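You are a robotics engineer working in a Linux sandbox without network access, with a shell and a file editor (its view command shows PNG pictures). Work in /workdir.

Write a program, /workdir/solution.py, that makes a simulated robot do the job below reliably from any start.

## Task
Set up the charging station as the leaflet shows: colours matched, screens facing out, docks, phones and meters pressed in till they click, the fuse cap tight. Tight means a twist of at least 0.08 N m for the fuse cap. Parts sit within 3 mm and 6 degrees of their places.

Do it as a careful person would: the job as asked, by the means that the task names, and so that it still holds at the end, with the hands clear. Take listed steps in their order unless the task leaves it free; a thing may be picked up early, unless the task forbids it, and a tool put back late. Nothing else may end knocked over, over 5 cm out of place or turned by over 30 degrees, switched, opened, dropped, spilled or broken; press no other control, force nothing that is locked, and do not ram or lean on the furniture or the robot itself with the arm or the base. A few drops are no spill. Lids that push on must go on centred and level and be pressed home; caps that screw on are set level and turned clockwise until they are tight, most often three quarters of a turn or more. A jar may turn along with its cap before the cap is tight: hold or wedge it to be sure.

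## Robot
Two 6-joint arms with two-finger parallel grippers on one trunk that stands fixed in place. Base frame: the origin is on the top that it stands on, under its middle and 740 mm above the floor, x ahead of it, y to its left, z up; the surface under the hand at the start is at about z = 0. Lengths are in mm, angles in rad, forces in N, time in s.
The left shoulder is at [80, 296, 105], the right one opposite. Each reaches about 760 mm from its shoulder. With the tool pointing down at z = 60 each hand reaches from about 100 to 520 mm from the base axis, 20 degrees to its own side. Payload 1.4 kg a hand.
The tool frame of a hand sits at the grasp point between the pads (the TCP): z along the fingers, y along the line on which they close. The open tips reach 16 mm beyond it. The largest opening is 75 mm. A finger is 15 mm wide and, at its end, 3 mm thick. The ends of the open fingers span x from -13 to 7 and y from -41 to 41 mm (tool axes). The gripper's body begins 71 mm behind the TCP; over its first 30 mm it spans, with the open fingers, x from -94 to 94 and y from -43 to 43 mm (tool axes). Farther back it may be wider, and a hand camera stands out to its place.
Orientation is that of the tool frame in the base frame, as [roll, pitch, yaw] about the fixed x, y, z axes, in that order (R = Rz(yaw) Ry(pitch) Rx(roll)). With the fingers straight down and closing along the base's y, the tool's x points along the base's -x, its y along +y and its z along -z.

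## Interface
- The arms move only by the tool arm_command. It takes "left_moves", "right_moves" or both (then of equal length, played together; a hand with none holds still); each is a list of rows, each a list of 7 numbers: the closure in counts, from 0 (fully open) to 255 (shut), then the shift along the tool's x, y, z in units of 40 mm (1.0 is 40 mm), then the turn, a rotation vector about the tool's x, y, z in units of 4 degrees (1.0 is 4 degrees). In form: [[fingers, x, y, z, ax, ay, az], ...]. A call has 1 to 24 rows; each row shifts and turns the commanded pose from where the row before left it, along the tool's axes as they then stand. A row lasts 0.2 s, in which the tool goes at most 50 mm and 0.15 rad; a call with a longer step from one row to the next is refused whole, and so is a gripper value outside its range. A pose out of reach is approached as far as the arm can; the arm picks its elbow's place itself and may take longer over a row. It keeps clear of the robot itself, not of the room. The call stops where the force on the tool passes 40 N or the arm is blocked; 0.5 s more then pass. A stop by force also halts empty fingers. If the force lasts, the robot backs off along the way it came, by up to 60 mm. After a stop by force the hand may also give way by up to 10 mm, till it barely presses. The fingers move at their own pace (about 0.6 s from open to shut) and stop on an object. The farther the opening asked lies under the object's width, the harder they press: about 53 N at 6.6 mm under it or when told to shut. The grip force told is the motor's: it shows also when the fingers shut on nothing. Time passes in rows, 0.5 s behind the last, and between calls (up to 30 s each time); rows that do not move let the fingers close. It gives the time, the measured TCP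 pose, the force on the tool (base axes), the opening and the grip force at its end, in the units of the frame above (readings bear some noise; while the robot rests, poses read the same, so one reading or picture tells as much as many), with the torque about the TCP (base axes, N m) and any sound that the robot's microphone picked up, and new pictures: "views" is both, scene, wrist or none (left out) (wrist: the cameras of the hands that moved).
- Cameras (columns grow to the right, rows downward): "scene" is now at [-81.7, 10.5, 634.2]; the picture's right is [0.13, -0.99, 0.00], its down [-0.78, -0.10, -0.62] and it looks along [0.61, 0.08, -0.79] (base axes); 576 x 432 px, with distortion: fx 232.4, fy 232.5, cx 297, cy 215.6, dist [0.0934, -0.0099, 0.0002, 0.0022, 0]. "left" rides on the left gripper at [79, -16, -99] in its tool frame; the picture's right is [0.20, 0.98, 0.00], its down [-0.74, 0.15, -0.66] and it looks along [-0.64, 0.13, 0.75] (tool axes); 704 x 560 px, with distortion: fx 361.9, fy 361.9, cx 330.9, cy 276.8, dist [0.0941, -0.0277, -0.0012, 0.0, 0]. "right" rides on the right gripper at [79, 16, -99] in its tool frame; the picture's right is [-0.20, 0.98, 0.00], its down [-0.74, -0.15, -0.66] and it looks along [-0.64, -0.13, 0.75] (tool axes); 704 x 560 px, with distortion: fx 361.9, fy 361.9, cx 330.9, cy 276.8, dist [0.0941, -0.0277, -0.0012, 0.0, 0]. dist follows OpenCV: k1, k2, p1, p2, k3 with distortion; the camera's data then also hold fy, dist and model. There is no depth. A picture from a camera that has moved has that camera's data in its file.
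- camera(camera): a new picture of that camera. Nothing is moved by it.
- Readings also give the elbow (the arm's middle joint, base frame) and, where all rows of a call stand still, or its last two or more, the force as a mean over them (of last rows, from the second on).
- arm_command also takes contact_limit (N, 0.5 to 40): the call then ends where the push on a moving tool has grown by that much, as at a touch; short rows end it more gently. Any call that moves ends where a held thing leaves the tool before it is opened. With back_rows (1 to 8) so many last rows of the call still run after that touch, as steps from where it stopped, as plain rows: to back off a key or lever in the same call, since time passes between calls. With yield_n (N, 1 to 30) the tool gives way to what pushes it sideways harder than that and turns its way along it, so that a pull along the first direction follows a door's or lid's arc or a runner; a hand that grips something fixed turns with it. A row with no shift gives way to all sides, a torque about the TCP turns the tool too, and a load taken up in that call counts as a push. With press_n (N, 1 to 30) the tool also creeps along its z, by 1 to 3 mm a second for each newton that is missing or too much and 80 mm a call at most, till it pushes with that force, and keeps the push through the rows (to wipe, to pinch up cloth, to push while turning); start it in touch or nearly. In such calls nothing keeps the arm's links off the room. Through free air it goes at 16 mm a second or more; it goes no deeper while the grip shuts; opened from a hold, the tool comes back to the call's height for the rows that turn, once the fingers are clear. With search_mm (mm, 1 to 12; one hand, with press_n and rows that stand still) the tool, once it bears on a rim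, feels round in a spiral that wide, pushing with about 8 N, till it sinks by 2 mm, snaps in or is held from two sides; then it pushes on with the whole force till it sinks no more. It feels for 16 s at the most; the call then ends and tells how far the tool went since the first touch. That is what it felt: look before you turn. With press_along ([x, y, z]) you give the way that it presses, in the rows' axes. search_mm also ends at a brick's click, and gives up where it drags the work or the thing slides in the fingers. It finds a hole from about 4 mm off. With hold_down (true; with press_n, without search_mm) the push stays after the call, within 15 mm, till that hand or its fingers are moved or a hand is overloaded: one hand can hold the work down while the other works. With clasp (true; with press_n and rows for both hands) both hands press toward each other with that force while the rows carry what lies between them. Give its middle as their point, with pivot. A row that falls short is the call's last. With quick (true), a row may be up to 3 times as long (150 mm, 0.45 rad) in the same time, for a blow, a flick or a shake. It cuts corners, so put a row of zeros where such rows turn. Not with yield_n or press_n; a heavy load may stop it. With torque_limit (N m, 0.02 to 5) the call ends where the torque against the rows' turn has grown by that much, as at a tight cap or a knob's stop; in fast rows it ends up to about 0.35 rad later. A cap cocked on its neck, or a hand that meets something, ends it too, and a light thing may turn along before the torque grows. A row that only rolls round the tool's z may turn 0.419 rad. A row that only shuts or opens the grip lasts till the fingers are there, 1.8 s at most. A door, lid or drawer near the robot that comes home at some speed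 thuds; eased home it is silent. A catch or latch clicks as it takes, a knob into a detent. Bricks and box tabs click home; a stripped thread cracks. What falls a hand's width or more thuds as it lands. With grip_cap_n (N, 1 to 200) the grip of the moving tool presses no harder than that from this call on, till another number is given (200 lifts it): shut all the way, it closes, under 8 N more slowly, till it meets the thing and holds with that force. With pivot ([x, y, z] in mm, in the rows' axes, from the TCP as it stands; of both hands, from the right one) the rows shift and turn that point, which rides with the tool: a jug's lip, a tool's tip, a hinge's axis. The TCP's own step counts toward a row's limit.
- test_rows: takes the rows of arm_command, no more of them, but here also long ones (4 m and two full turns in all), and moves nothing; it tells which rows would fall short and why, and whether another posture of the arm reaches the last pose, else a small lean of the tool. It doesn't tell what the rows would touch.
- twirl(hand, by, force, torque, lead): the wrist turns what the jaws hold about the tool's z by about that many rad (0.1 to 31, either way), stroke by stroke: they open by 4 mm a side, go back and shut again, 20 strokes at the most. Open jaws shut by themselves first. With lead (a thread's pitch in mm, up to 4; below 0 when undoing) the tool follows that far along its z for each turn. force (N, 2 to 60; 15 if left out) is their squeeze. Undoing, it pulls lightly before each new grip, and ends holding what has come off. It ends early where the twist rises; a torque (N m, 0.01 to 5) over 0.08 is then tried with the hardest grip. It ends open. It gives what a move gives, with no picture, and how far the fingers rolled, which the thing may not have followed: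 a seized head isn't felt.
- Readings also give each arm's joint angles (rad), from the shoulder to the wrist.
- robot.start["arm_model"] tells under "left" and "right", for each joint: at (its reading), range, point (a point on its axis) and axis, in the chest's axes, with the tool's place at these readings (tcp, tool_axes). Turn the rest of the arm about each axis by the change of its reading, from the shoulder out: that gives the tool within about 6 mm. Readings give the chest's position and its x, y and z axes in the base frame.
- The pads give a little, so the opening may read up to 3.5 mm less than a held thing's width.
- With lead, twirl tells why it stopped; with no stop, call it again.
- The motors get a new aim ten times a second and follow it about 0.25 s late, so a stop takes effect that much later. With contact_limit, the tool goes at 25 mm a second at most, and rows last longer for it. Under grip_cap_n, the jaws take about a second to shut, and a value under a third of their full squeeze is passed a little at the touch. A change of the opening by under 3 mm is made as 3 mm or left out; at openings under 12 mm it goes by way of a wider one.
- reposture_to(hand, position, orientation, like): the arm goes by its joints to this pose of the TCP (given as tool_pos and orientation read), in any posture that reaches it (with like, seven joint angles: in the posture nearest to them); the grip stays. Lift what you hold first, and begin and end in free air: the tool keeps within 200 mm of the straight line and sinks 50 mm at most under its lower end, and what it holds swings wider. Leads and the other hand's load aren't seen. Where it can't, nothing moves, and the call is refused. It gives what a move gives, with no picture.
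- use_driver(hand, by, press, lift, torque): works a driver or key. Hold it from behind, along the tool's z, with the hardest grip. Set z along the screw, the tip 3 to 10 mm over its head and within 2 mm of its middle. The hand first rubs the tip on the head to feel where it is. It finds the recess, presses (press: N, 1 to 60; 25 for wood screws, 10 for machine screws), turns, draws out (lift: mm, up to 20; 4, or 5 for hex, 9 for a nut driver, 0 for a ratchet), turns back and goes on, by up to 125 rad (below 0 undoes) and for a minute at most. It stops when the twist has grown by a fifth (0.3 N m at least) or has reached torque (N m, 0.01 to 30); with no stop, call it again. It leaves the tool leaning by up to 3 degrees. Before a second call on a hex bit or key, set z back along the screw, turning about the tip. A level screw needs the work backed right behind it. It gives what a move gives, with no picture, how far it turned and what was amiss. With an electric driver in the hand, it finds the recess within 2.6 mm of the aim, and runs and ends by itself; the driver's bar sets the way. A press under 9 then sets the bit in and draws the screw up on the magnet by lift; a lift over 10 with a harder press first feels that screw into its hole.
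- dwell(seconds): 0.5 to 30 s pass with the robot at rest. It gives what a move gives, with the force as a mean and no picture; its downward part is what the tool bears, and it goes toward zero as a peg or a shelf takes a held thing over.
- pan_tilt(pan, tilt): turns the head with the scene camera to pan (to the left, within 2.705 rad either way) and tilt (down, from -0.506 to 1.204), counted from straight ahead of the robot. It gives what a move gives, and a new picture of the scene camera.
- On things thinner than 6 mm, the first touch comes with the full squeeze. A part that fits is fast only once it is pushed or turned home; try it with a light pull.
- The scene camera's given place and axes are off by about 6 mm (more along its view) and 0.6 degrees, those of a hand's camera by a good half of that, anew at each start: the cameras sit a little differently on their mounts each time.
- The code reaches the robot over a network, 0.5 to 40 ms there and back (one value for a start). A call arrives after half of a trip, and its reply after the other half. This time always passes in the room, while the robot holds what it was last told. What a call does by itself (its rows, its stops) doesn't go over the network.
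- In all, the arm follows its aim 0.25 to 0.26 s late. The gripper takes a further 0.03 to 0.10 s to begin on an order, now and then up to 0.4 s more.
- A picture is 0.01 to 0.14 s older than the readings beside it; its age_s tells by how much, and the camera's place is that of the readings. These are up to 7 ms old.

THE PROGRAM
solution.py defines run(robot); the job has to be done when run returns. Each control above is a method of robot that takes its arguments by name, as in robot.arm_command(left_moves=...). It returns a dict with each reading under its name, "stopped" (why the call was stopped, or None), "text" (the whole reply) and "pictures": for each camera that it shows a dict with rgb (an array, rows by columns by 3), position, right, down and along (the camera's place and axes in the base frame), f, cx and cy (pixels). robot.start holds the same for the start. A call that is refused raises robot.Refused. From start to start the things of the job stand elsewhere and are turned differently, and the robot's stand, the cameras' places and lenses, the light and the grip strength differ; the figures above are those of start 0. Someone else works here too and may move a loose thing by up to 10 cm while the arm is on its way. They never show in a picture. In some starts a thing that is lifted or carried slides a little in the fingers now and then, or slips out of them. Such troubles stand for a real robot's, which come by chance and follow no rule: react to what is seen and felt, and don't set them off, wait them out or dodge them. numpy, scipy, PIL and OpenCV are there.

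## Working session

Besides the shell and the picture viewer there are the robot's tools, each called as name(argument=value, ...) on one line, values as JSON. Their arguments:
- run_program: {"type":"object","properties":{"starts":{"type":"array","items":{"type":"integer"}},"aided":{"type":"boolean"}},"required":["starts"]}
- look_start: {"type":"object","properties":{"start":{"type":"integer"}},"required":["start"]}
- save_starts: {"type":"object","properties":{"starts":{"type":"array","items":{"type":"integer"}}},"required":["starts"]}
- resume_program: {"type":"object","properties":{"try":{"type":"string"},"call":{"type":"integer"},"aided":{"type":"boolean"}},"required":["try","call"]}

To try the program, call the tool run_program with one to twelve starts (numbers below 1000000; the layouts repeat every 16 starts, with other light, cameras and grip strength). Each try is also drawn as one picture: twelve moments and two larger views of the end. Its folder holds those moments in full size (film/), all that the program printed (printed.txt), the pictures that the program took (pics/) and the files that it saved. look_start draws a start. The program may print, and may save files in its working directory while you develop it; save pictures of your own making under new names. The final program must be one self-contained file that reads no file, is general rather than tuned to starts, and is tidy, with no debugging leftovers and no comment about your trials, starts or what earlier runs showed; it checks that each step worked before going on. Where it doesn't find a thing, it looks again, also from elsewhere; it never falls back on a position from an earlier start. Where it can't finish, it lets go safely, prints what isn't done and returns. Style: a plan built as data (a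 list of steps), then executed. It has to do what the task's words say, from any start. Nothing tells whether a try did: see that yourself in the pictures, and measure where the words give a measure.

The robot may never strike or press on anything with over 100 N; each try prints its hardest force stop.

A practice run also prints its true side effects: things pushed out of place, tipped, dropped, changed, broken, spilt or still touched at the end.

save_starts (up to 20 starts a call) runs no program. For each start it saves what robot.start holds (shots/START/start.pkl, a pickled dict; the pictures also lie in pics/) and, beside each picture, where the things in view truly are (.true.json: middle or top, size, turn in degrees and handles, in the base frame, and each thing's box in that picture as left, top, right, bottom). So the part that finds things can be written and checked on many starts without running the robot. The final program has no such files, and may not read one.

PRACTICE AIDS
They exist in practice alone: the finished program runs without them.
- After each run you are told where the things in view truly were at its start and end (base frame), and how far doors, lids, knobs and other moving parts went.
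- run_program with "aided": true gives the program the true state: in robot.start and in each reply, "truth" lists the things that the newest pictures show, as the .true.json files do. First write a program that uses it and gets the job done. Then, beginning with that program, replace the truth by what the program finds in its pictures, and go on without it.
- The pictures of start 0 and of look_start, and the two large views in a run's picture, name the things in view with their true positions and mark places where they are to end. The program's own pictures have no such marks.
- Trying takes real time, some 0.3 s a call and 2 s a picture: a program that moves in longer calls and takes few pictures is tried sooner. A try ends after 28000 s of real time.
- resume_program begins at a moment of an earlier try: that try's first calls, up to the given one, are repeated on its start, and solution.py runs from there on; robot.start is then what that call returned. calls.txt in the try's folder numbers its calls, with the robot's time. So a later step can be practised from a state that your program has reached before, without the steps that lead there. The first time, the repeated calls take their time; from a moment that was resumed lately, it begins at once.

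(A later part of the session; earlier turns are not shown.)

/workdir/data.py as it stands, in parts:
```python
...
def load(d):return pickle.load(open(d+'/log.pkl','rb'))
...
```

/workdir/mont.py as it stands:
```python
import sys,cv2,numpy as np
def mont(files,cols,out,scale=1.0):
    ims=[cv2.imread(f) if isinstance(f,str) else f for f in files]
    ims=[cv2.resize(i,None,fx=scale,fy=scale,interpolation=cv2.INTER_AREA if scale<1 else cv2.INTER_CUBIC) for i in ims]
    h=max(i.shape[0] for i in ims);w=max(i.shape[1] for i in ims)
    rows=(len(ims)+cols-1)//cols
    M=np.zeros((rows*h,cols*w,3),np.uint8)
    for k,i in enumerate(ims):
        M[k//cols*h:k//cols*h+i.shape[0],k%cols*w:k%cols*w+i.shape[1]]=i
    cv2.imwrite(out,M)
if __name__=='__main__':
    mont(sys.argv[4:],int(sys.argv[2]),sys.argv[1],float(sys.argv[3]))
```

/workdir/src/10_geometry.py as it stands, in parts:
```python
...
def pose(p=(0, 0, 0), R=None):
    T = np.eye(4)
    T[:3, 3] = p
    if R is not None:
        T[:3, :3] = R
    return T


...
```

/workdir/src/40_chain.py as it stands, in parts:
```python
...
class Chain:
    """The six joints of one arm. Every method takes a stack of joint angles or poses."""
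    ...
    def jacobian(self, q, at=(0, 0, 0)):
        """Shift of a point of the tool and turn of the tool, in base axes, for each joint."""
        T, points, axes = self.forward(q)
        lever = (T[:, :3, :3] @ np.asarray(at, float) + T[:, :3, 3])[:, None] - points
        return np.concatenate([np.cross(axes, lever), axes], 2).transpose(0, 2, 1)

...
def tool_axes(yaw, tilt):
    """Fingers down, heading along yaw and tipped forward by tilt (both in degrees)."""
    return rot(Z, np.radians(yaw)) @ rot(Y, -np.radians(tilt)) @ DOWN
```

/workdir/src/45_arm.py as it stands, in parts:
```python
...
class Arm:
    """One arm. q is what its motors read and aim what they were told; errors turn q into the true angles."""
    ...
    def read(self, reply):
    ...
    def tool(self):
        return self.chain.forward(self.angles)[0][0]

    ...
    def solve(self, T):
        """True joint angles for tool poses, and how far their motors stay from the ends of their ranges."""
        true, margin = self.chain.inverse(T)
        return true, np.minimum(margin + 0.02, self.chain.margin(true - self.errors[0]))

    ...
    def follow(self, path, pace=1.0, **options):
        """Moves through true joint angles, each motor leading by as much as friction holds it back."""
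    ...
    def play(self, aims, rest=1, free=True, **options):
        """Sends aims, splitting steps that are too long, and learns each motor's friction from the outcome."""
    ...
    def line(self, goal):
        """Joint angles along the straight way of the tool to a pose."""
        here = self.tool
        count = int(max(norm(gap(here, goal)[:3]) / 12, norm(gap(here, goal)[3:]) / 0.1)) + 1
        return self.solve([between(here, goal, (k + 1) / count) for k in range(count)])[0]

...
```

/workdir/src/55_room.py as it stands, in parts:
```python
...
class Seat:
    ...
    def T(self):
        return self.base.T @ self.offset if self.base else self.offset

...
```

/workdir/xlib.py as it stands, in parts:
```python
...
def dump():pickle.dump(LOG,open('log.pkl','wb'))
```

```bash
cd /workdir && cat src/65_bench.py src/70_job.py src/80_plan.py
```

```text
# ---------------------------------------------------------------- keeping track of the bench

SLOT_PLAY = {"phone": spread((0.8, 0.8, 0.3), (0.7, 2, 1)), "rest": spread((0.8, 0.8, 0.3), (0.7, 2.5, 1)),
             "meter": spread((1.2, 1.2, 0.5), (5, 5, 4)), "fuse": spread((0.6, 0.6, 0.3), (3, 3, 0.1))}
SNUG = spread((0.25, 0.25, 0.6), (0.4, 0.8, 0.5))
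BENCH_TOP = 1.2


class Trouble(Exception):
    """Something did not go as planned."""


def level_doubt(mm, yaw):
    """The doubt of something that stands level on the bench."""
    return spread((mm, mm, 1.0), (0.7, 0.7, yaw))


class Bench:
    """The things of the job and their seats, found and followed in pictures."""

    def __init__(self, robot):
        self.robot, self.arms = robot, [Arm(robot, side) for side in ("left", "right")]
        self.station, self.leaflet = Thing("station", "station", STATION), Thing("leaflet", "leaflet", LEAFLET)
        self.racks = {kind: Thing(kind + " rack", "rack", rack_shape(kind)) for kind in RACKS}
        self.fuse, self.cap = Thing("fuse", "fuse", FUSE), Thing("fuse cap", "cap", CAP)
        self.rests = [Thing("back rest", "rest", REST) for _ in BAYS]
        self.meters = [Thing("meter", "meter", METER) for _ in BAYS]
        self.docks = {bay: Thing(bay + " dock", "dock", dock_shape(bay)) for bay in BAYS}
        self.phones = {bay: Thing(bay + " phone", "phone", phone_shape(bay)) for bay in BAYS}
        stock = {"phone": self.phones.values(), "rest": self.rests, "meter": [*self.meters, self.fuse]}
        self.things = [self.station, self.leaflet, *self.racks.values(), self.cap, *self.docks.values(),
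                       *itertools.chain(*stock.values())]
        for kind, parts in stock.items():
            (_, _, top), feet = RACKS[kind]
            for part, foot in zip(parts, feet):
                part.seat = Seat(self.racks[kind], pose(foot), top - foot[2], SLOT_PLAY[part.kind])
        self.seats = {"fuse": Seat(self.station, pose((*HOLDER, -3)), 12.5, spread((0.3, 0.3, 6), (1, 1, 0.1))),
                      "cap": Seat(self.station, pose((*HOLDER, 8)), 12, spread((0.3, 0.3, 3), (1, 1, 0.1)))}
        for bay, y in BAYS.items():
            for kind, depth, push in (("rest", 10, 0), ("dock", 8, 25), ("meter", 12, 25)):
                self.seats[kind, bay] = Seat(self.station, pose((HOLES[kind][0], y, -depth)), depth, SNUG, push)
            self.seats["phone", bay] = Seat(self.docks[bay], pose((10, 0, 20.1)), 6.4, SNUG, 25)
        self.survey, self.unsure = Survey(self.arms, self.things), {self.racks["phone"]}

    def room(self, arm):
        return Room(arm, [other for other in self.arms if other is not arm], self.things, self.survey)

    def put(self, thing, T, cov):
        """Notes that a thing stands on the bench at T, with all that is in it."""
        self.survey.put(thing, T, cov)
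        for part in self.things:
            if part.seat and part.seat.base is thing:
                self.seat(part, part.seat)
        if thing.kind in HANDLING:
            thing.seat = Seat(None, T)

    def seat(self, part, seat):
        part.seat = seat
        self.survey.put(part, seat.T, seat.play, seat.base)

    def others(self, thing):
        return [(other.shape, other.T, min(1.5 + self.survey.sway(other, thing) / 2, 6)) for other in self.things
                if other is not thing and other.T is not None]

    def see(self, view, thing):
        """Looks for a thing where it is believed to be, and learns from it if it is there."""
        if thing.T is None:
            return False
        doubt = self.survey.doubt(view, thing)
        fit = Fit(view, thing.shape, thing.T, 2 * doubt + 4 * thing.roughness, self.others(thing))
        if np.trace(doubt[:3, :3]) > 30 and fit.support > 0.5:
            fit = Fit(view, thing.shape, fit.T, 0.2 * doubt + 4 * thing.roughness, self.others(thing))
        return self.accept(view, thing, fit)

    def accept(self, view, thing, fit):
        count, support = {"station": (120, 0.8), "rack": (18, 0.82), "leaflet": (60, 0.5)}.get(thing.kind, (20, 0.65))
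        good = fit.count >= count and fit.support >= support
        if good:
            self.survey.learn(view, thing, fit)
        return good

    def head_view(self, pan=0.12, tilt=1.0):
        return self.survey.view(self.robot.pan_tilt(pan=pan, tilt=tilt)["pictures"]["scene"])

    def hand_view(self, arm):
        """A view from the hand, from its last move if that took one, set right by the station if it shows."""
        if arm.side not in (arm.reply.get("pictures") or {}):
            arm.reply = {**arm.reply, "pictures": self.robot.camera(camera=arm.side)["pictures"]}
        view = self.survey.view(arm.reply["pictures"][arm.side], arm)
        view.holds_part = arm.held is not None and self.see_held(view)
        view.shows_station = self.see(view, self.station)
        return view

    def see_held(self, view):
        """Measures how the part sits in the hand."""
        arm = view.arm
        tool = view.T @ inv(arm.mount)
        back = carry_over(inv(pose(PINCH)) @ arm.in_hand)
        held, view.blinds = view.blinds[1:], view.blinds[:1]
        others = [(thing.shape, thing.T, 1.0) for thing in self.things if thing.T is not None]
        for play in (spread((1.2, 0.7, 1.2), (1.2, 2, 1.5)), spread((4, 1, 4), (2, 8, 3))):
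            fit = Fit(view, arm.held.shape, tool @ arm.in_hand, back @ play @ back.T, others)
            if fit.count >= 15 and fit.support > 0.7:
                arm.in_hand = inv(tool) @ fit.T
                self.survey.locate(view)
                return True
        view.blinds += held
        return False

    def mount_camera(self, arm):
        """Finds where the camera sits on the hand, from the fingers in its picture."""
        view = View(arm.reply["pictures"][arm.side], arm.gains)
        view.T, view.blinds = arm.nominal_mount, [(PALM, np.eye(4), 0)]
        A = carry_over(inv(view.T))
        fit = Fit(view, finger_shape(round(arm.opening)), np.eye(4), A @ spread((2, 2, 4), 0.3) @ A.T)
        if fit.support > arm.mount_support:
            arm.mount, arm.mount_support = inv(fit.T) @ arm.nominal_mount, fit.support

    def spot_station(self, view):
        """Finds the station in a view that may be far off, first by its coloured labels."""
        around = None if self.station.T is None else self.station.T[:3, 3]
        for T in spot_sketch(view, station_sketch(), STATION_TOP, (-8, 0, 8), around)[:2]:
            if around is None:
                self.survey.put(self.station, T, spread((40, 40, 0.3), (0.1, 0.1, 5)))
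            doubt = self.survey.doubt(view, self.station) * 0.5
            for shape, share in ((LABELS, 1), (STATION, 0.3), (STATION, 0.05)):
                fit = Fit(view, shape, T, doubt * share, self.others(self.station))
                T = fit.T
            if self.accept(view, self.station, fit):
                return True
        if around is None:
            self.station.T = None
        return False

    def spot_rack(self, view, kind):
        """Finds a rack afresh. Where no match is confirmed by its edges, the best is kept for a closer look."""
        rack = self.racks[kind]
        matches = spot_sketch(view, rack_sketch(kind), MAT, range(-40, 41, 10), None if rack.T is None else rack.T[:3, 3])
        for T in matches + matches[:1]:
            self.put(rack, T, level_doubt(12, 4))
            if self.see(view, rack):
                return True
        return False

    def blobs(self, view, part):
        """Places on the bench where the view shows something that may be the part, the likeliest first."""
        known = [(apply(thing.T, solid.points), 4 if thing.kind == "station" else 9) for thing in self.things
                 if thing.T is not None and thing is not part and thing.kind not in ("leaflet", "dock")
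                 for solid in thing.shape.solids]
        known.append((apply(self.leaflet.T, [(x, y, z) for x, z in ((14, 23), (160, 258)) for y in (-213, 213)]), 0))
        look, size = ("dark", 23) if part.kind == "cap" else (part.name.split()[0], 38)
        return [(score, spot) for score, spot in spot_blobs(view, look, size, 14, known)
                if -600 < spot[1] - self.station.T[1, 3] < 500]

    def identify(self, view, part, spot):
        """Fits a loose part to a blob, trying every way round. Says whether one way is clearly the right one."""
        self.put(part, flat_pose(*spot[:2], BENCH_TOP), level_doubt(7, 0.1 if part.kind in ROUND else 14))
        doubt, others = self.survey.doubt(view, part), self.others(part)
        fits = [Fit(view, part.shape, part.T @ pose(R=rot(Z, yaw)), doubt, others)
                for yaw in np.radians(range(0, 360, 360 if part.kind in ROUND else 30))]
        best = max(fits, key=lambda fit: fit.support)
        rival = max([fit.support for fit in fits if abs(gap(best.T, fit.T)[5]) > 0.5], default=0)
        if best.support < max(0.75, rival + 0.05) or best.seen < 0.4:
            return False
        self.put(part, flat_pose(*best.T[:2, 3], BENCH_TOP, yaw_of(best.T)), level_doubt(7, 0.1 if part.kind in ROUND else 5))
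        return self.accept(view, part, best)

    def sort_phones(self, view):
        """Tells by their colours which phone stands in which slot of the rack."""
        seats = [phone.seat for phone in self.phones.values()]
        rim = [(x, y, z) for x, z in ((0, 124), (-5, 122)) for y in range(-20, 21, 4)]
        pixels = [view.project(apply(seat.T, rim))[None] for seat in seats]
        shares = np.array([[view.sample(uv, colour_maps(view)[bay]).mean() for uv in pixels] for bay in BAYS])
        order = max(itertools.permutations(range(len(BAYS))), key=lambda slots: shares[range(len(BAYS)), slots].sum())
        for phone, slot in zip(self.phones.values(), order):
            self.seat(phone, seats[slot])
        return shares[range(len(BAYS)), order].min() > 0.25

# ---------------------------------------------------------------- moving about and looking

class Worker(Bench):
    """Moves the arms about the bench and finds what is not where it was believed to be."""

    def travel(self, arm, goal, opening=None, look=False):
        """Takes a hand through free air to joint angles, with the other one out of the way."""
        for other in self.arms:
            if other is not arm and travel(other.angles, other.parked) > 60:
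                self.park(other)
        self.move(arm, goal, opening, look)

    def move(self, arm, goal, opening=None, look=False):
        room, load = self.room(arm), (arm.held, arm.in_hand) if arm.held else None
        if room.clearance(arm.angles, arm.opening, load)[0] < FREE - 5:
            way = room.way_out(arm.tool, arm.opening, load, least=-30) or [shifted(arm.tool, 30 * Z)]
            arm.follow(arm.line(way[-1]), 0.3)
        arm.regain()
        path = room.path(arm.angles, goal, max(arm.opening, opening or 0), load)
        if path is None:
            raise Trouble("there is no free way for the hand")
        if arm.follow(path, 0.7 if load else 1.0, opening=opening, look=look):
            raise Trouble("the arm was stopped on its way")

    def park(self, arm):
        self.move(arm, arm.parked)

    def viewpoints(self, point, distance, arms=None):
        """Places (arm, joint angles) from which a hand sees a point, the best first and each unlike those before."""
        places = []
        for arm in arms or self.arms:
            reach = point - arm.chain.points[0]
            bearing = np.degrees(np.arctan2(reach[1], reach[0]))
            ways = np.array(list(itertools.product(range(-75, 76, 15), range(0, 61, 12), (1, 1.3, 1.7))))
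            T = np.array([pose(point, tool_axes(bearing + turn, tilt)) @ pose(-far * distance * Z) for turn, tilt, far in ways])
            q, margin = arm.solve(T)
            fine = margin > 0.08
            fine[fine] = self.room(arm).clearance(q[fine], WIDEST) > 28
            for angles, tool, (_, tilt, far) in zip(q[fine], T[fine], ways[fine]):
                eye, spots = (tool @ arm.mount)[:3, 3], point + 12 * np.r_[np.eye(3), -np.eye(3)[:2]]
                hidden = sum(solid.hides(apply(inv(thing.T), eye), apply(inv(thing.T), spots)) for thing in self.things
                             if thing.T is not None and norm(apply(thing.T, thing.middle) - point) > 20
                             for solid in thing.shape.solids if thing.T[2, 3] + solid.points[:, 2].max() > point[2] + 5)
                cost = (2 * far + ((tilt - 20) / 30) ** 2 + 4 * np.mean(hidden > 0) + norm(reach) / 150
                        + abs(np.arctan2(tool[1, 0], -tool[0, 0])) * 0.6 + travel(arm.angles, angles) / 1500)
                places.append((cost, arm, angles, eye))
        places.sort(key=lambda place: place[0])
        while places:
            _, arm, angles, eye = places[0]
            yield arm, angles
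            places = [place for place in places if norm(place[3] - eye) > 90]

    def views_of(self, point, distance, count, arms=None):
        """Up to count views of a point from different sides."""
        for arm, angles in itertools.islice(self.viewpoints(point, distance, arms), count):
            try:
                self.travel(arm, angles, WIDEST, look=True)
            except Trouble:
                continue
            self.mount_camera(arm)
            yield self.hand_view(arm)

    def head_views(self):
        """Views of the whole bench, with the arms out of the way in one manner after another."""
        for swing, pan, tilt in ((0, 0.12, 1.0), (-0.45, 0.3, 1.1), (0.5, -0.1, 0.9)):
            for arm in self.arms:
                goal = arm.parked + swing * np.eye(6)[0] * (1 if arm.side == "left" else -0.4)
                if travel(arm.angles, goal) > 60:
                    self.move(arm, goal) if self.station.T is not None else arm.follow(goal, look=True)
            yield self.head_view(pan, tilt)

    def survey_bench(self):
        """Lifts the hands out of the way and finds the station, the racks and the loose parts."""
        for arm in self.arms:
            arm.follow(np.r_[arm.line(pose(arm.tool[:3, 3] + (-10, 0, 75), tool_axes(0, 25))), [arm.parked]], look=True)
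            self.mount_camera(arm)
        for view in self.head_views():
            if self.station.T is None:
                if not self.spot_station(view):
                    continue
                self.survey.put(self.leaflet, self.station.T @ pose((145, -15, -36)), spread((4, 45, 1), (0.3, 1, 1)), self.station)
                self.see(view, self.leaflet)
            self.see(view, self.station)
            for kind, rack in self.racks.items():
                if rack.T is None:
                    self.spot_rack(view, kind)
            if self.racks["phone"].T is not None:
                self.sort_phones(view)
            for part in (*self.docks.values(), self.cap):
                for _, spot in self.blobs(view, part)[:1] if part.T is None else []:
                    self.put(part, flat_pose(*spot[:2], BENCH_TOP), level_doubt(8, 0.1))
                    self.unsure.add(part)
            if all(thing.T is not None for thing in self.things):
                break
        if self.station.T is None:
            raise Trouble("the station was not found")

    def calibrate(self, arm):
        """Lets a hand look at the station until its errors are known."""
        good = 0
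        for view in self.views_of(apply(self.station.T, (0, 40 if arm.side == "left" else -70, 0)), 170, 5, [arm]):
            good += view.shows_station or self.spot_station(view)
            self.glance(view)
            if good == 2:
                return
        raise Trouble(f"the {arm.side} hand did not find the station")

    def glance(self, view):
        """Learns from the racks and loose parts that happen to show."""
        for thing in self.things[2:]:
            if thing.T is not None and thing not in self.unsure and not (thing.seat and thing.seat.base) and view.shows(thing):
                self.see(view, thing)

    def find(self, part):
        """Looks at a part from near by, and searches for it if it is not there."""
        for attempt in range(4):
            if part.T is not None:
                for view in self.views_of(apply(part.T, part.middle), 95, 2):
                    if self.recognise(view, part):
                        return
            self.search(part, attempt)
        raise Trouble(f"the {part.name} was not found")

    def recognise(self, view, part):
        base = part.seat.base
        if base and base.kind == "rack":
            if not self.see(view, base) and not self.spot_rack(view, base.name.split()[0]):
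                return False
            if part.kind == "phone" and base in self.unsure and self.sort_phones(view):
                self.unsure.discard(base)
            for other in self.things:
                if other is not part and other.seat and other.seat.base is base:
                    self.see(view, other)
        found = part not in self.unsure and self.see(view, part)
        if not found and not base:
            near = [spot for _, spot in self.blobs(view, part) if norm(spot - part.T[:3, 3]) < 140]
            before = part.T
            found = any(self.identify(view, part, spot) for spot in near[:2])
            if not found:
                self.put(part, before, level_doubt(8, 0.1))
                self.unsure.add(part)
        if found:
            self.unsure.discard(part)
        return found

    def search(self, part, attempt):
        """Looks over the whole bench for a part, or for the rack that it is in."""
        view = next(itertools.islice(self.head_views(), attempt % 3, None))
        self.see(view, self.station)
        if part.seat and part.seat.base and part.seat.base.kind == "rack":
            self.spot_rack(view, part.seat.base.name.split()[0])
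            return
        for _, spot in self.blobs(view, part)[:1]:
            self.put(part, flat_pose(*spot[:2], BENCH_TOP), level_doubt(8, 0.1))
            self.unsure.add(part)


# ---------------------------------------------------------------- handling the parts

class Job(Worker):
    """The steps of the job."""

    def goals(self, part, seat):
        """The seat in each of the ways that the part may be turned in it."""
        turns = range(0, 360, 15) if part.kind in ROUND else (0, 180) if part.kind == "rest" else (0,)
        return [seat.turned(np.radians(turn)) for turn in turns]

    def stages(self, part):
        """Seats where a part can be set down for a change of grip."""
        if part.kind == "rest":
            free = [self.seats["rest", bay] for bay in BAYS]
            return [turned for seat in free if not self.occupant(seat) for turned in self.goals(part, seat)]
        room = self.room(self.arms[0])
        grid = np.mgrid[-260:-70:30, -330:340:35].reshape(2, -1).T + self.station.T[:2, 3]
        T = np.array([flat_pose(*spot, BENCH_TOP) for spot in grid])
        space = room.distance(T, np.array([[0, 0, 40, 0.0]]), [part], 200, floor=False)
        T = T[(space > 48) & (abs(grid[:, 0] - self.station.T[0, 3] + 186) > 22)]
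        return [Seat(None, spot @ pose(R=rot(Z, yaw))) for spot in T for yaw in np.radians((-40, 0, 40))]

    def occupant(self, seat):
        return next((part for part in self.things if part.seat and part.seat.base is seat.base
                     and norm(part.seat.offset[:2, 3] - seat.offset[:2, 3]) < 1), None)

    def route(self, part, seat):
        router = Router(part, {arm: self.room(arm) for arm in self.arms})
        goals = self.goals(part, seat)
        for hops in (1, 2, 3):
            legs = router.route(goals, self.stages(part) if hops > 1 else (), hops)
            if legs:
                return legs
        raise Trouble(f"no grip was found for the {part.name}")

    def pick(self, part, grip):
        arm, seat = grip.arm, part.seat
        way = self.room(arm).way_out(part.T @ grip.T, grip.opening, least=-1)
        if way is None:
            raise Trouble(f"the way to the {part.name} is blocked")
        self.travel(arm, arm.solve(way[-1])[0][0], grip.opening, look=True)
        planned = part.T
        if not self.recognise(self.hand_view(arm), part):
            raise Trouble(f"the {part.name} is not where it was")
        if norm(gap(planned, part.T) * np.repeat([1, 60], 3)) > 14:
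            raise Trouble(f"the {part.name} has moved")
        arm.follow(arm.line(shifted(part.T @ grip.T, 3 * Z)), 0.3, look=True)
        self.see(self.hand_view(arm), part)
        arm.reach(part.T @ grip.T, within=0.9)
        arm.set_fingers(0)
        if abs(arm.opening + 1.5 - grip.width) > 3.5:
            arm.set_fingers(grip.opening)
            raise Trouble(f"the fingers missed the {part.name}")
        arm.held, arm.in_hand, part.T, part.seat = part, inv(arm.tool) @ part.T, None, None
        arm.follow(arm.line(shifted(arm.tool, (seat.depth + 7) * Z)), 0.15, look=True)
        self.check_held(self.hand_view(arm))

    def check_held(self, view):
        if not view.holds_part:
            raise Trouble(f"the {view.arm.held.name} does not show in the hand")

    def holding(self, arm, seat, height):
        """The tool's pose that holds the part at a height above its place in a seat."""
        return shifted(seat.T, height * Z) @ inv(arm.in_hand)

    def misfit(self, arm, seat):
        """How the held part's foot lies from its place in a seat."""
        return gap(seat.T, arm.tool @ arm.in_hand)

    def look_at(self, arm, seat):
        view = self.hand_view(arm)
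        if seat.base and seat.base is not self.station:
            self.see(view, seat.base)
        self.check_held(view)
        return self.misfit(arm, seat)

    def line_up(self, arm, seat):
        """Brings the part's foot just above its hole."""
        for height in (6, 3, 2, 2, 2, 2):
            arm.reach(self.holding(arm, seat, seat.depth + height), arm.in_hand[:3, 3], 1.5 if height > 3 else 0.4)
            miss = self.look_at(arm, seat)
            if norm(miss[:2]) < 0.5 and norm(miss[3:]) < 0.025 and miss[2] < seat.depth + 4.5:
                return

    def place(self, arm, seat):
        part = arm.held
        way = self.room(arm).way_out(self.holding(arm, seat, 0), arm.opening, (part, arm.in_hand), seat.depth + 6, least=-1)
        if way is None:
            raise Trouble(f"the way to the seat of the {part.name} is blocked")
        self.travel(arm, arm.solve(way[-1])[0][0], look=True)
        self.look_at(arm, seat)
        if seat.depth:
            self.insert(arm, seat)
        else:
            arm.reach(self.holding(arm, seat, 3), within=1.5)
            arm.follow(arm.line(self.holding(arm, seat, -2)), 0.1)
        self.release(arm, seat)

    def insert(self, arm, seat):
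        foot = arm.in_hand[:3, 3]
        for attempt in range(4):
            self.line_up(arm, seat)
            arm.follow(arm.line(self.holding(arm, seat, seat.depth - 3)), 0.05, free=False)
            arm.follow(arm.line(self.holding(arm, seat, -1)), 0.08, free=False)
            if self.look_at(arm, seat)[2] < seat.depth - 1.5:
                break
        else:
            raise Trouble(f"the {arm.held.name} did not go into its hole")
        goal = self.holding(arm, seat, 0)
        for force in (5, 10, 15, 20, 25, 0) if seat.push else (3, 0):
            arm.press(goal, force, foot)
        self.look_at(arm, seat)

    def release(self, arm, seat):
        part = arm.held
        opening = arm.opening + 11
        arm.set_fingers(opening)
        arm.held = None
        self.seat(part, seat)
        way = self.room(arm).way_out(arm.tool, opening, least=-30) or [shifted(arm.tool, 30 * Z)]
        arm.follow(arm.line(way[-1]), 0.25, look=True)
        if not self.see(self.hand_view(arm), part):
            raise Trouble(f"the {part.name} does not show in its place")

    def install(self, part, seat):
        """Brings a part into its seat, by way of other places if need be."""
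        for _ in range(4):
            if part in self.unsure or self.survey.sway(part, self.station) > 3.5:
                self.find(part)
            legs = self.route(part, seat)
            self.pick(part, legs[0][0])
            self.place(legs[0][0].arm, legs[0][1])
            if len(legs) == 1:
                return


def run(robot):
    job = Job(robot)
    job.survey_bench()
```

```bash
cd /workdir && cat devtail.py exp.py build.py; ls; ls runs
```

```text
# ---- dev only
import pickle,os,sys,time,traceback
np.set_printoptions(precision=2,suppress=True,linewidth=200)
_src=open('/workdir/dev.py').read();exec(_src[_src.index('def show'):_src.index('from mont')])
DEV=dict(clock=0,n=0,job=None,log=None,pic=0,last=None,img=True)
def say(*a):
    print('%6.1f #%d'%(DEV['clock'],DEV['n']),*a,file=DEV['log'],flush=True)
class Tap:
    def __init__(s,r):
        s.r=r;s.start=r.start;s.Refused=r.Refused;s.f=open('tape.pkl','wb') if not isinstance(r,Replay) else None
        if s.f:pickle.dump(r.start,s.f)
    def __getattr__(s,name):
        def call(**k):
            rep=getattr(s.r,name)(**k);DEV['n']+=1;DEV['clock']=rep.get('clock',DEV['clock']);DEV['last']=rep
            if s.f:
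                r2=dict(rep);r2['pictures']={c:{**p,'rgb':cv2.imencode('.png',np.asarray(p['rgb']),[16,1])[1]} for c,p in (rep.get('pictures') or {}).items()};pickle.dump((name,k,r2),s.f);s.f.flush()
            extra=[l for l in rep.get('text','').splitlines() if not l.startswith(('left','right','clock','chest','head'))]
            if (extra or rep.get('stopped')) and name!='camera':say('   TEXT',name,rep.get('stopped'),extra)
            return rep
        return call
class Replay:
    class Refused(Exception):pass
    def __init__(s,d):s.f=open(d+'/tape.pkl','rb');s.start=pickle.load(s.f)
    def __getattr__(s,name):
        def call(**k):
            n,k0,rep=pickle.load(s.f);assert n==name,(n,name)
            for p in rep['pictures'].values():p['rgb']=cv2.imdecode(p['rgb'],1)
            return rep
        return call
def wrap_method(cls,name,after):
    old=getattr(cls,name)
    def new(self,*a,**k):
        r=old(self,*a,**k);after(self,r,*a,**k);return r
    setattr(cls,name,new)
FITS=[]
def _acc(b,r,v,t,f):
    FITS.append((v,f))
    if f.count>=6:say('   fit',t.name,'ok' if r else 'NO',f.count,'%.2f'%f.support,gap(f.guess,f.T)*np.repeat([1,57.3],3))
wrap_method(Bench,'accept',_acc)
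_F=Fit.__init__
def _fi(s,*a,**k):_F(s,*a,**k);DEV['fit']=s
Fit.__init__=_fi
def _held(b,r,v):
    f=DEV['fit'];FITS.append((v,f));say('   held',r,f.count,'%.2f'%f.support,gap(f.guess,f.T)*np.repeat([1,57.3],3),'sd',np.sqrt(np.diag(f.cov))*np.repeat([1,57.3],3))
wrap_method(Bench,'see_held',_held)
def flush_pics():
    if FITS and DEV['img']:
        v=FITS[0][0];os.makedirs('dbg',exist_ok=True);cv2.imwrite('dbg/%04d.jpg'%v.n,show(v,[f for _,f in FITS],flip=v.arm is not None),[1,92])
    FITS.clear()
_V=Survey.view
def _view(s,p,arm=None):
    flush_pics();v=_V(s,p,arm);v.n=DEV['n'];return v
Survey.view=_view
wrap_method(Job,'look_at',lambda j,r,a,s:say('  miss',r*np.repeat([1,57.3],3),'depth',s.depth,'F',a.force))
def _rt(j,r,p,s):say('ROUTE',p.name,p.T[:3,3],'%.0f'%np.degrees(yaw_of(p.T)),[(g.arm.side,'t%.0f z%.0f w%.0f'%(np.degrees(np.arccos(-g.T[2,2])),apply(g.T,PINCH)[2],g.width),s.T[:2,3]) for g,s in r])
wrap_method(Job,'route',_rt)
def _fol(a,r,path,pace=1,**k):
    want=np.reshape(path,(-1,6))[-1];T=a.chain.forward(want)[0][0];pt=a.in_hand[:3,3] if a.held else PINCH
    say('    move',a.side[0],pace,'err',apply(a.tool,pt)-apply(T,pt),'dq',((a.angles-want)*1000).round(),'lag',((a.aim-a.q)*1000).round(),r or '')
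wrap_method(Arm,'follow',_fol)
wrap_method(Arm,'press',lambda a,r,g,f,p,**k:say('    press',f,apply(a.tool,p)-apply(g,p),'F',a.force,r or ''))
wrap_method(Arm,'set_fingers',lambda a,r,o,**k:say('    fingers',o,a.opening,a.reply[a.side+'_grip_force']))
_run=run
def run(robot):
    DEV['log']=open('log.txt','w');t0=time.process_time();robot=Tap(robot)
    try:
        if os.path.exists('/workdir/exp.py'):
            exec(open('/workdir/exp.py').read(),globals());experiment(robot,int(os.getcwd().split('start')[-1]))
        else:_run(robot)
    except Exception:
        say(traceback.format_exc());print(traceback.format_exc()[-400:])
    flush_pics();print('clock %.0f calls %d cpu %.0f'%(DEV['clock'],DEV['n'],time.process_time()-t0))
def experiment(robot,n):
    a=Arm(robot,'right' if n%2 else 'left');y=-60 if n%2 else 150
    a.follow(np.r_[a.line(pose(a.tool[:3,3]+(-10,0,75),tool_axes(0,25)))])
    a.follow(a.solve(pose((400,y,170),tool_axes(0,30)))[0])
    R=[]
    def go(tag,aims,**k):
        a.send(np.array(aims),**k);R.append((tag,a.aim.copy(),a.q.copy(),a.force.copy(),a.reply['clock']))
    c=a.q.copy();one=np.ones(6)
    # all joints together, small steps
    sg=np.array([1,1,-1,1,1,1.])
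    go('pre',np.linspace(a.aim,c+.04*sg,5))
    for d in [2]*5+[-2]*35+[2]*35:go('all',[a.aim+d*sg/1000])
    for k in range(4):go('wait',[a.aim]*5)
    if n<2:
      for j in range(6):
        e=np.eye(6)[j];go('centre',np.linspace(a.aim,a.q,3));go('pre',np.linspace(a.aim,a.aim+.04*e,5))
        for d in [1]*8+[-5]*5+[-2]*12:go('j%d'%j,[a.aim+d*e/1000])
    else:
      rng=np.random.default_rng(n)
      for k in range(90):
        d=rng.normal(0,1,6)*rng.choice([.004,.015,.04]);rows=rng.choice([1,3,6])
        go('rand%d'%rows,np.linspace(a.aim,c+.5*(a.aim-c)+d if k%3==0 else a.aim+d,rows+1)[1:])
      for k in range(12):
        t=c+rng.normal(0,.02,6);amp=np.array([8,26,22,20,16,16])/1000*rng.choice([1.,1.5])
        go('pre',np.linspace(a.aim,t,3));go('dither',[t+amp*sg*s*(-1)**i for i,s in enumerate(np.linspace(1.2,0,11)) for _ in range(2)])
    pickle.dump(R,open('R.pkl','wb'))
import glob,sys
s=''.join(open(f).read() for f in sorted(glob.glob('/workdir/src/*.py')))
if 'final' not in sys.argv:s+=open('/workdir/devtail.py').read()
open('/workdir/solution.py','w').write(s);print(len(s.splitlines()),'lines')
__pycache__
ba0.pkl
ba0.py
ba1.pkl
ba1.py
ba2.pkl
ba2.py
build.py
cal1.py
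cal2.pkl
cal2.py
data.py
dev.py
devtail.py
exp.py
fing.py
kin.py
layouts.pkl
mont.py
parts.py
pics
plantest.py
plot.py
runs
shots
solution.py
src
start0
t.pkl
t.py
v
vis.py
xlib.py
002_start14
003_start0
004_start0
004_start2
004_start5
005_start0
006_start0
006_start1
006_start2
006_start3
006_start4
006_start5
006_start6
006_start7
007_start24
007_start25
007_start26
007_start27
007_start28
007_start29
007_start30
008_start0
008_start1
008_start2
008_start5
009_start1
009_start2
009_start5
```

```bash
cd /workdir && cat > exp.py <<'EOF'
def experiment(robot,n):
    a=Arm(robot,'right' if n%2 else 'left');y=-60 if n%2 else 150
    a.follow(np.r_[a.line(pose(a.tool[:3,3]+(-10,0,75),tool_axes(0,25)))])
    a.follow(a.solve(pose((400,y,170),tool_axes(0,30)))[0])
    R=[]
    def go(tag,aims,rest=0,**k):
        a.play(np.array(aims),rest=rest,free=False,**k);R.append((tag,a.aim.copy(),a.q.copy(),a.force.copy(),np.array(a.reply[a.side+'_moment']),a.reply['clock']))
        pickle.dump(R,open('R.pkl','wb'))
    c=a.q.copy();rng=np.random.default_rng(n)
    band=np.array([7,24,21,22,12,10])/1000
    sg=np.array([1,1,1,-1,1,1.])
    for name,back,prof in (('A',.012,[1]),('B',.012,[.5,1]),('C',.025,[.4,.7,.9,1]),('D',.025,[.5,1]),('E',.05,[.3,.55,.75,.9,1]),('F',.05,[.2,.4,.6,.7,.8,.87,.92,.96,1])):
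        for k in range(8):
            t=c+rng.normal(0,.004,6)
            lo=t-sg*(back+band);hi=t+sg*band
            go(name,[(a.aim+lo)/2,lo,lo]+[t-sg*back+sg*band*0]+[t-sg*back+sg*band+sg*back*s for s in prof],rest=1)
            if k>=6:go(name+'w',[a.aim]*3)
    # how well the force reading tells the aim
    for k in range(25):
        go('rand',np.linspace(a.aim,c+rng.normal(0,.03,6),3)[1:],rest=3)
EOF
python build.py
```

```text
1778 lines
```

run_program(starts=[1,2])

```text
start 1: the program ran to its end; ended at 168 s after 87 calls; force stops 0; side effects: none; picture: runs/010_start1/film.png
truly, at the start (base frame, mm): back rest middle [374.0, -277.0, 51.0], turned -103.0 degrees; back rest middle [417.0, -286.0, 51.0], turned -103.0 degrees; back rest middle [460.0, -296.0, 51.0], turned -103.0 degrees; back rest middle [503.0, -306.0, 51.0], turned -103.0 degrees; red dock middle [316.0, 146.0, 15.0], turned -64.0 degrees; red phone middle [418.0, 257.0, 70.0], turned -93.0 degrees; plug-in meter middle [290.0, -149.0, 41.0], turned -86.0 degrees; yellow dock middle [382.0, 362.0, 15.0], turned -93.0 degrees; yellow phone middle [522.0, 252.0, 70.0], turned -93.0 degrees; plug-in meter middle [293.0, -197.0, 41.0], turned -86.0 degrees; green dock middle [128.0, 36.0, 13.0], turned -55.0 degrees; green phone middle [366.0, 260.0, 70.0], turned -93.0 degrees; plug-in meter middle [296.0, -245.0, 41.0], turned -86.0 degrees; blue dock middle [210.0, 80.0, 15.0], turned -118.0 degrees; blue phone middle [470.0, 255.0, 70.0], turned -93.0 degrees; plug-in meter middle [299.0, -293.0, 41.0], turned -86.0 degrees
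truly, at the end (base frame, mm): back rest middle [374.0, -277.0, 51.0], turned -103.0 degrees; back rest middle [417.0, -286.0, 51.0], turned -103.0 degrees; back rest middle [460.0, -296.0, 51.0], turned -103.0 degrees; back rest middle [503.0, -306.0, 51.0], turned -103.0 degrees; red dock middle [316.0, 146.0, 15.0], turned -64.0 degrees; red phone middle [418.0, 257.0, 70.0], turned -93.0 degrees; plug-in meter middle [290.0, -149.0, 41.0], turned -86.0 degrees; yellow dock middle [382.0, 362.0, 15.0], turned -93.0 degrees; yellow phone middle [522.0, 252.0, 70.0], turned -93.0 degrees; plug-in meter middle [293.0, -197.0, 41.0], turned -86.0 degrees; green dock middle [128.0, 36.0, 13.0], turned -55.0 degrees; green phone middle [366.0, 260.0, 70.0], turned -93.0 degrees; plug-in meter middle [296.0, -245.0, 41.0], turned -86.0 degrees; blue dock middle [210.0, 80.0, 15.0], turned -118.0 degrees; blue phone middle [470.0, 255.0, 70.0], turned -93.0 degrees; plug-in meter middle [299.0, -293.0, 41.0], turned -86.0 degrees
clock 168 calls 87 cpu 0

start 2: the program ran to its end; ended at 168 s after 87 calls; force stops 0; side effects: none; picture: runs/010_start2/film.png
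truly, at the start (base frame, mm): back rest middle [341.0, -222.0, 51.0], turned -105.0 degrees; back rest middle [384.0, -233.0, 51.0], turned -105.0 degrees; back rest middle [426.0, -244.0, 51.0], turned -105.0 degrees; back rest middle [469.0, -255.0, 51.0], turned -105.0 degrees; fuse middle [211.0, -220.0, 24.0], turned -77.0 degrees; red dock middle [275.0, -136.0, 15.0], turned -139.0 degrees; red phone middle [432.0, 392.0, 70.0], turned -78.0 degrees; plug-in meter middle [167.0, -33.0, 41.0], turned -77.0 degrees; yellow dock middle [317.0, 302.0, 15.0], turned -75.0 degrees; yellow phone middle [533.0, 414.0, 70.0], turned -78.0 degrees; plug-in meter middle [178.0, -80.0, 41.0], turned -77.0 degrees; green dock middle [159.0, 158.0, 15.0], turned -7.0 degrees; green phone middle [381.0, 381.0, 70.0], turned -78.0 degrees; plug-in meter middle [189.0, -126.0, 41.0], turned -77.0 degrees; blue dock middle [99.0, 143.0, 13.0], turned 158.0 degrees; blue phone middle [482.0, 403.0, 70.0], turned -78.0 degrees
truly, at the end (base frame, mm): back rest middle [341.0, -222.0, 51.0], turned -105.0 degrees; back rest middle [384.0, -233.0, 51.0], turned -105.0 degrees; back rest middle [426.0, -244.0, 51.0], turned -105.0 degrees; back rest middle [469.0, -255.0, 51.0], turned -105.0 degrees; fuse middle [211.0, -220.0, 24.0], turned -77.0 degrees; red dock middle [275.0, -136.0, 15.0], turned -139.0 degrees; red phone middle [432.0, 392.0, 70.0], turned -78.0 degrees; plug-in meter middle [167.0, -33.0, 41.0], turned -77.0 degrees; yellow dock middle [317.0, 302.0, 15.0], turned -75.0 degrees; yellow phone middle [533.0, 414.0, 70.0], turned -78.0 degrees; plug-in meter middle [178.0, -80.0, 41.0], turned -77.0 degrees; green dock middle [159.0, 158.0, 15.0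], turned -7.0 degrees; green phone middle [381.0, 381.0, 70.0], turned -78.0 degrees; plug-in meter middle [189.0, -126.0, 41.0], turned -77.0 degrees; blue dock middle [99.0, 143.0, 13.0], turned 158.0 degrees; blue phone middle [482.0, 403.0, 70.0], turned -78.0 degrees
clock 168 calls 87 cpu 0
```

```bash
cd /workdir && cat > t.py <<'EOF'
import pickle,numpy as np
np.set_printoptions(precision=1,suppress=True,linewidth=200)
exec(open('dev.py').read())
for s in (1,2):
    R=pickle.load(open(f'runs/010_start{s}/R.pkl','rb'))
    for tag in 'ABCDEF':
        L=np.array([(r[1]-r[2])*1000 for r in R if r[0]==tag]);W=np.array([(r[2]-p[2])*1000 for p,r in zip(R,R[1:]) if r[0]==tag+'w'])
        print(s,tag,'mean',L.mean(0),'sd',L.std(0),'creep',W.mean(0))
    st=pickle.load(open(f'runs/010_start{s}/tape.pkl','rb'));ch=Chain(st,'right' if s%2 else 'left')
    A=[];B=[]
    for r in R:
        J=ch.jacobian(r[2])[0];tau=J.T@np.r_[r[3]/1000,r[4]];A.append(tau);B.append(r[1]-r[2])
    A=np.array(A);B=np.array(B);rand=np.array([r[0]=='rand' for r in R])
    for j in range(6):
        c=np.polyfit(A[:,j],B[:,j],1);res=B[:,j]-np.polyval(c,A[:,j]);print(j,'K %.1f off %.1f res %.1f %.1f'%(1/c[0],c[1]*1000,res.std()*1000,res[rand].std()*1000))
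EOF
python t.py
```

```text
1 A mean [  3.69  14.62   8.95 -14.52  13.04   9.49] sd [2.36 4.14 6.43 3.99 1.16 2.12] creep [ 0.22  0.18  0.21 -0.94  1.85 -0.01]
1 B mean [ 4.88 20.99  1.02 -8.61 12.58 11.2 ] sd [1.66 3.94 5.79 3.98 1.89 1.61] creep [-0.02  2.47  0.28 -0.5   1.42  0.11]
1 C mean [  5.99  17.09   7.12 -11.22  15.06   9.81] sd [1.82 3.1  3.89 2.11 2.79 2.75] creep [ 0.17  0.58 -0.14  0.25 -0.04  0.4 ]
1 D mean [  4.18  16.03   9.19 -13.6   14.32  10.58] sd [2.15 4.09 5.91 3.88 3.65 2.65] creep [ 1.37 -0.08  0.56 -2.94  4.56 -0.72]
1 E mean [  6.07  20.52   8.64 -11.66  16.67  10.62] sd [1.68 3.7  5.75 4.07 2.67 1.16] creep [ 0.4   3.05  0.2  -0.13  3.02 -0.7 ]
1 F mean [ 5.02 22.46  2.68 -5.67 14.4  10.9 ] sd [0.8  2.22 1.89 2.44 1.71 2.14] creep [ 0.04  0.16  0.23 -0.16  0.35  0.07]
0 K -411.1 off 3.4 res 3.3 3.8
1 K -68.6 off 9.4 res 12.5 18.1
2 K -56.6 off 0.7 res 7.7 7.8
3 K 817.2 off -6.3 res 10.4 12.6
4 K 335.7 off 10.3 res 8.7 11.3
5 K -13.0 off 3.9 res 5.2 6.7
2 A mean [  8.11  13.55   9.27 -14.39  13.91  12.21] sd [1.39 2.54 3.67 2.56 2.16 1.35] creep [ 0.7  -0.04  0.99 -3.12  1.56  1.17]
2 B mean [  7.26  15.59   8.81 -13.31  13.5   11.17] sd [1.58 2.59 4.38 3.08 1.98 1.56] creep [0.16 0.25 0.05 0.   0.44 0.36]
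2 C mean [  5.81  16.3   10.18 -14.29  12.51   7.72] sd [0.82 2.1  3.45 2.72 1.31 1.46] creep [ 0.2   0.83  0.02 -0.04  0.75  0.67]
2 D mean [  4.29  13.77   9.86 -15.69  13.31   7.65] sd [1.36 2.1  3.39 4.3  2.21 1.82] creep [ 0.08  0.26  0.29 -0.54  1.06  0.5 ]
2 E mean [  6.15  16.12  12.97 -15.79  15.08   8.88] sd [0.91 1.26 1.59 1.23 1.55 2.06] creep [0.22 0.17 0.19 0.03 0.27 0.64]
2 F mean [  2.91  15.72  13.65 -14.75  13.71   8.49] sd [1.85 2.35 1.3  1.12 3.35 2.75] creep [ 0.18  0.44  0.31 -0.12  0.17  0.69]
0 K -91.0 off 2.0 res 5.2 4.0
1 K -84.4 off 7.4 res 9.5 14.0
2 K -79.6 off 6.6 res 5.4 6.4
3 K 226.0 off -11.7 res 8.3 11.6
4 K 54.4 off 9.1 res 7.9 9.3
5 K -13.2 off 3.2 res 6.4 8.3
```

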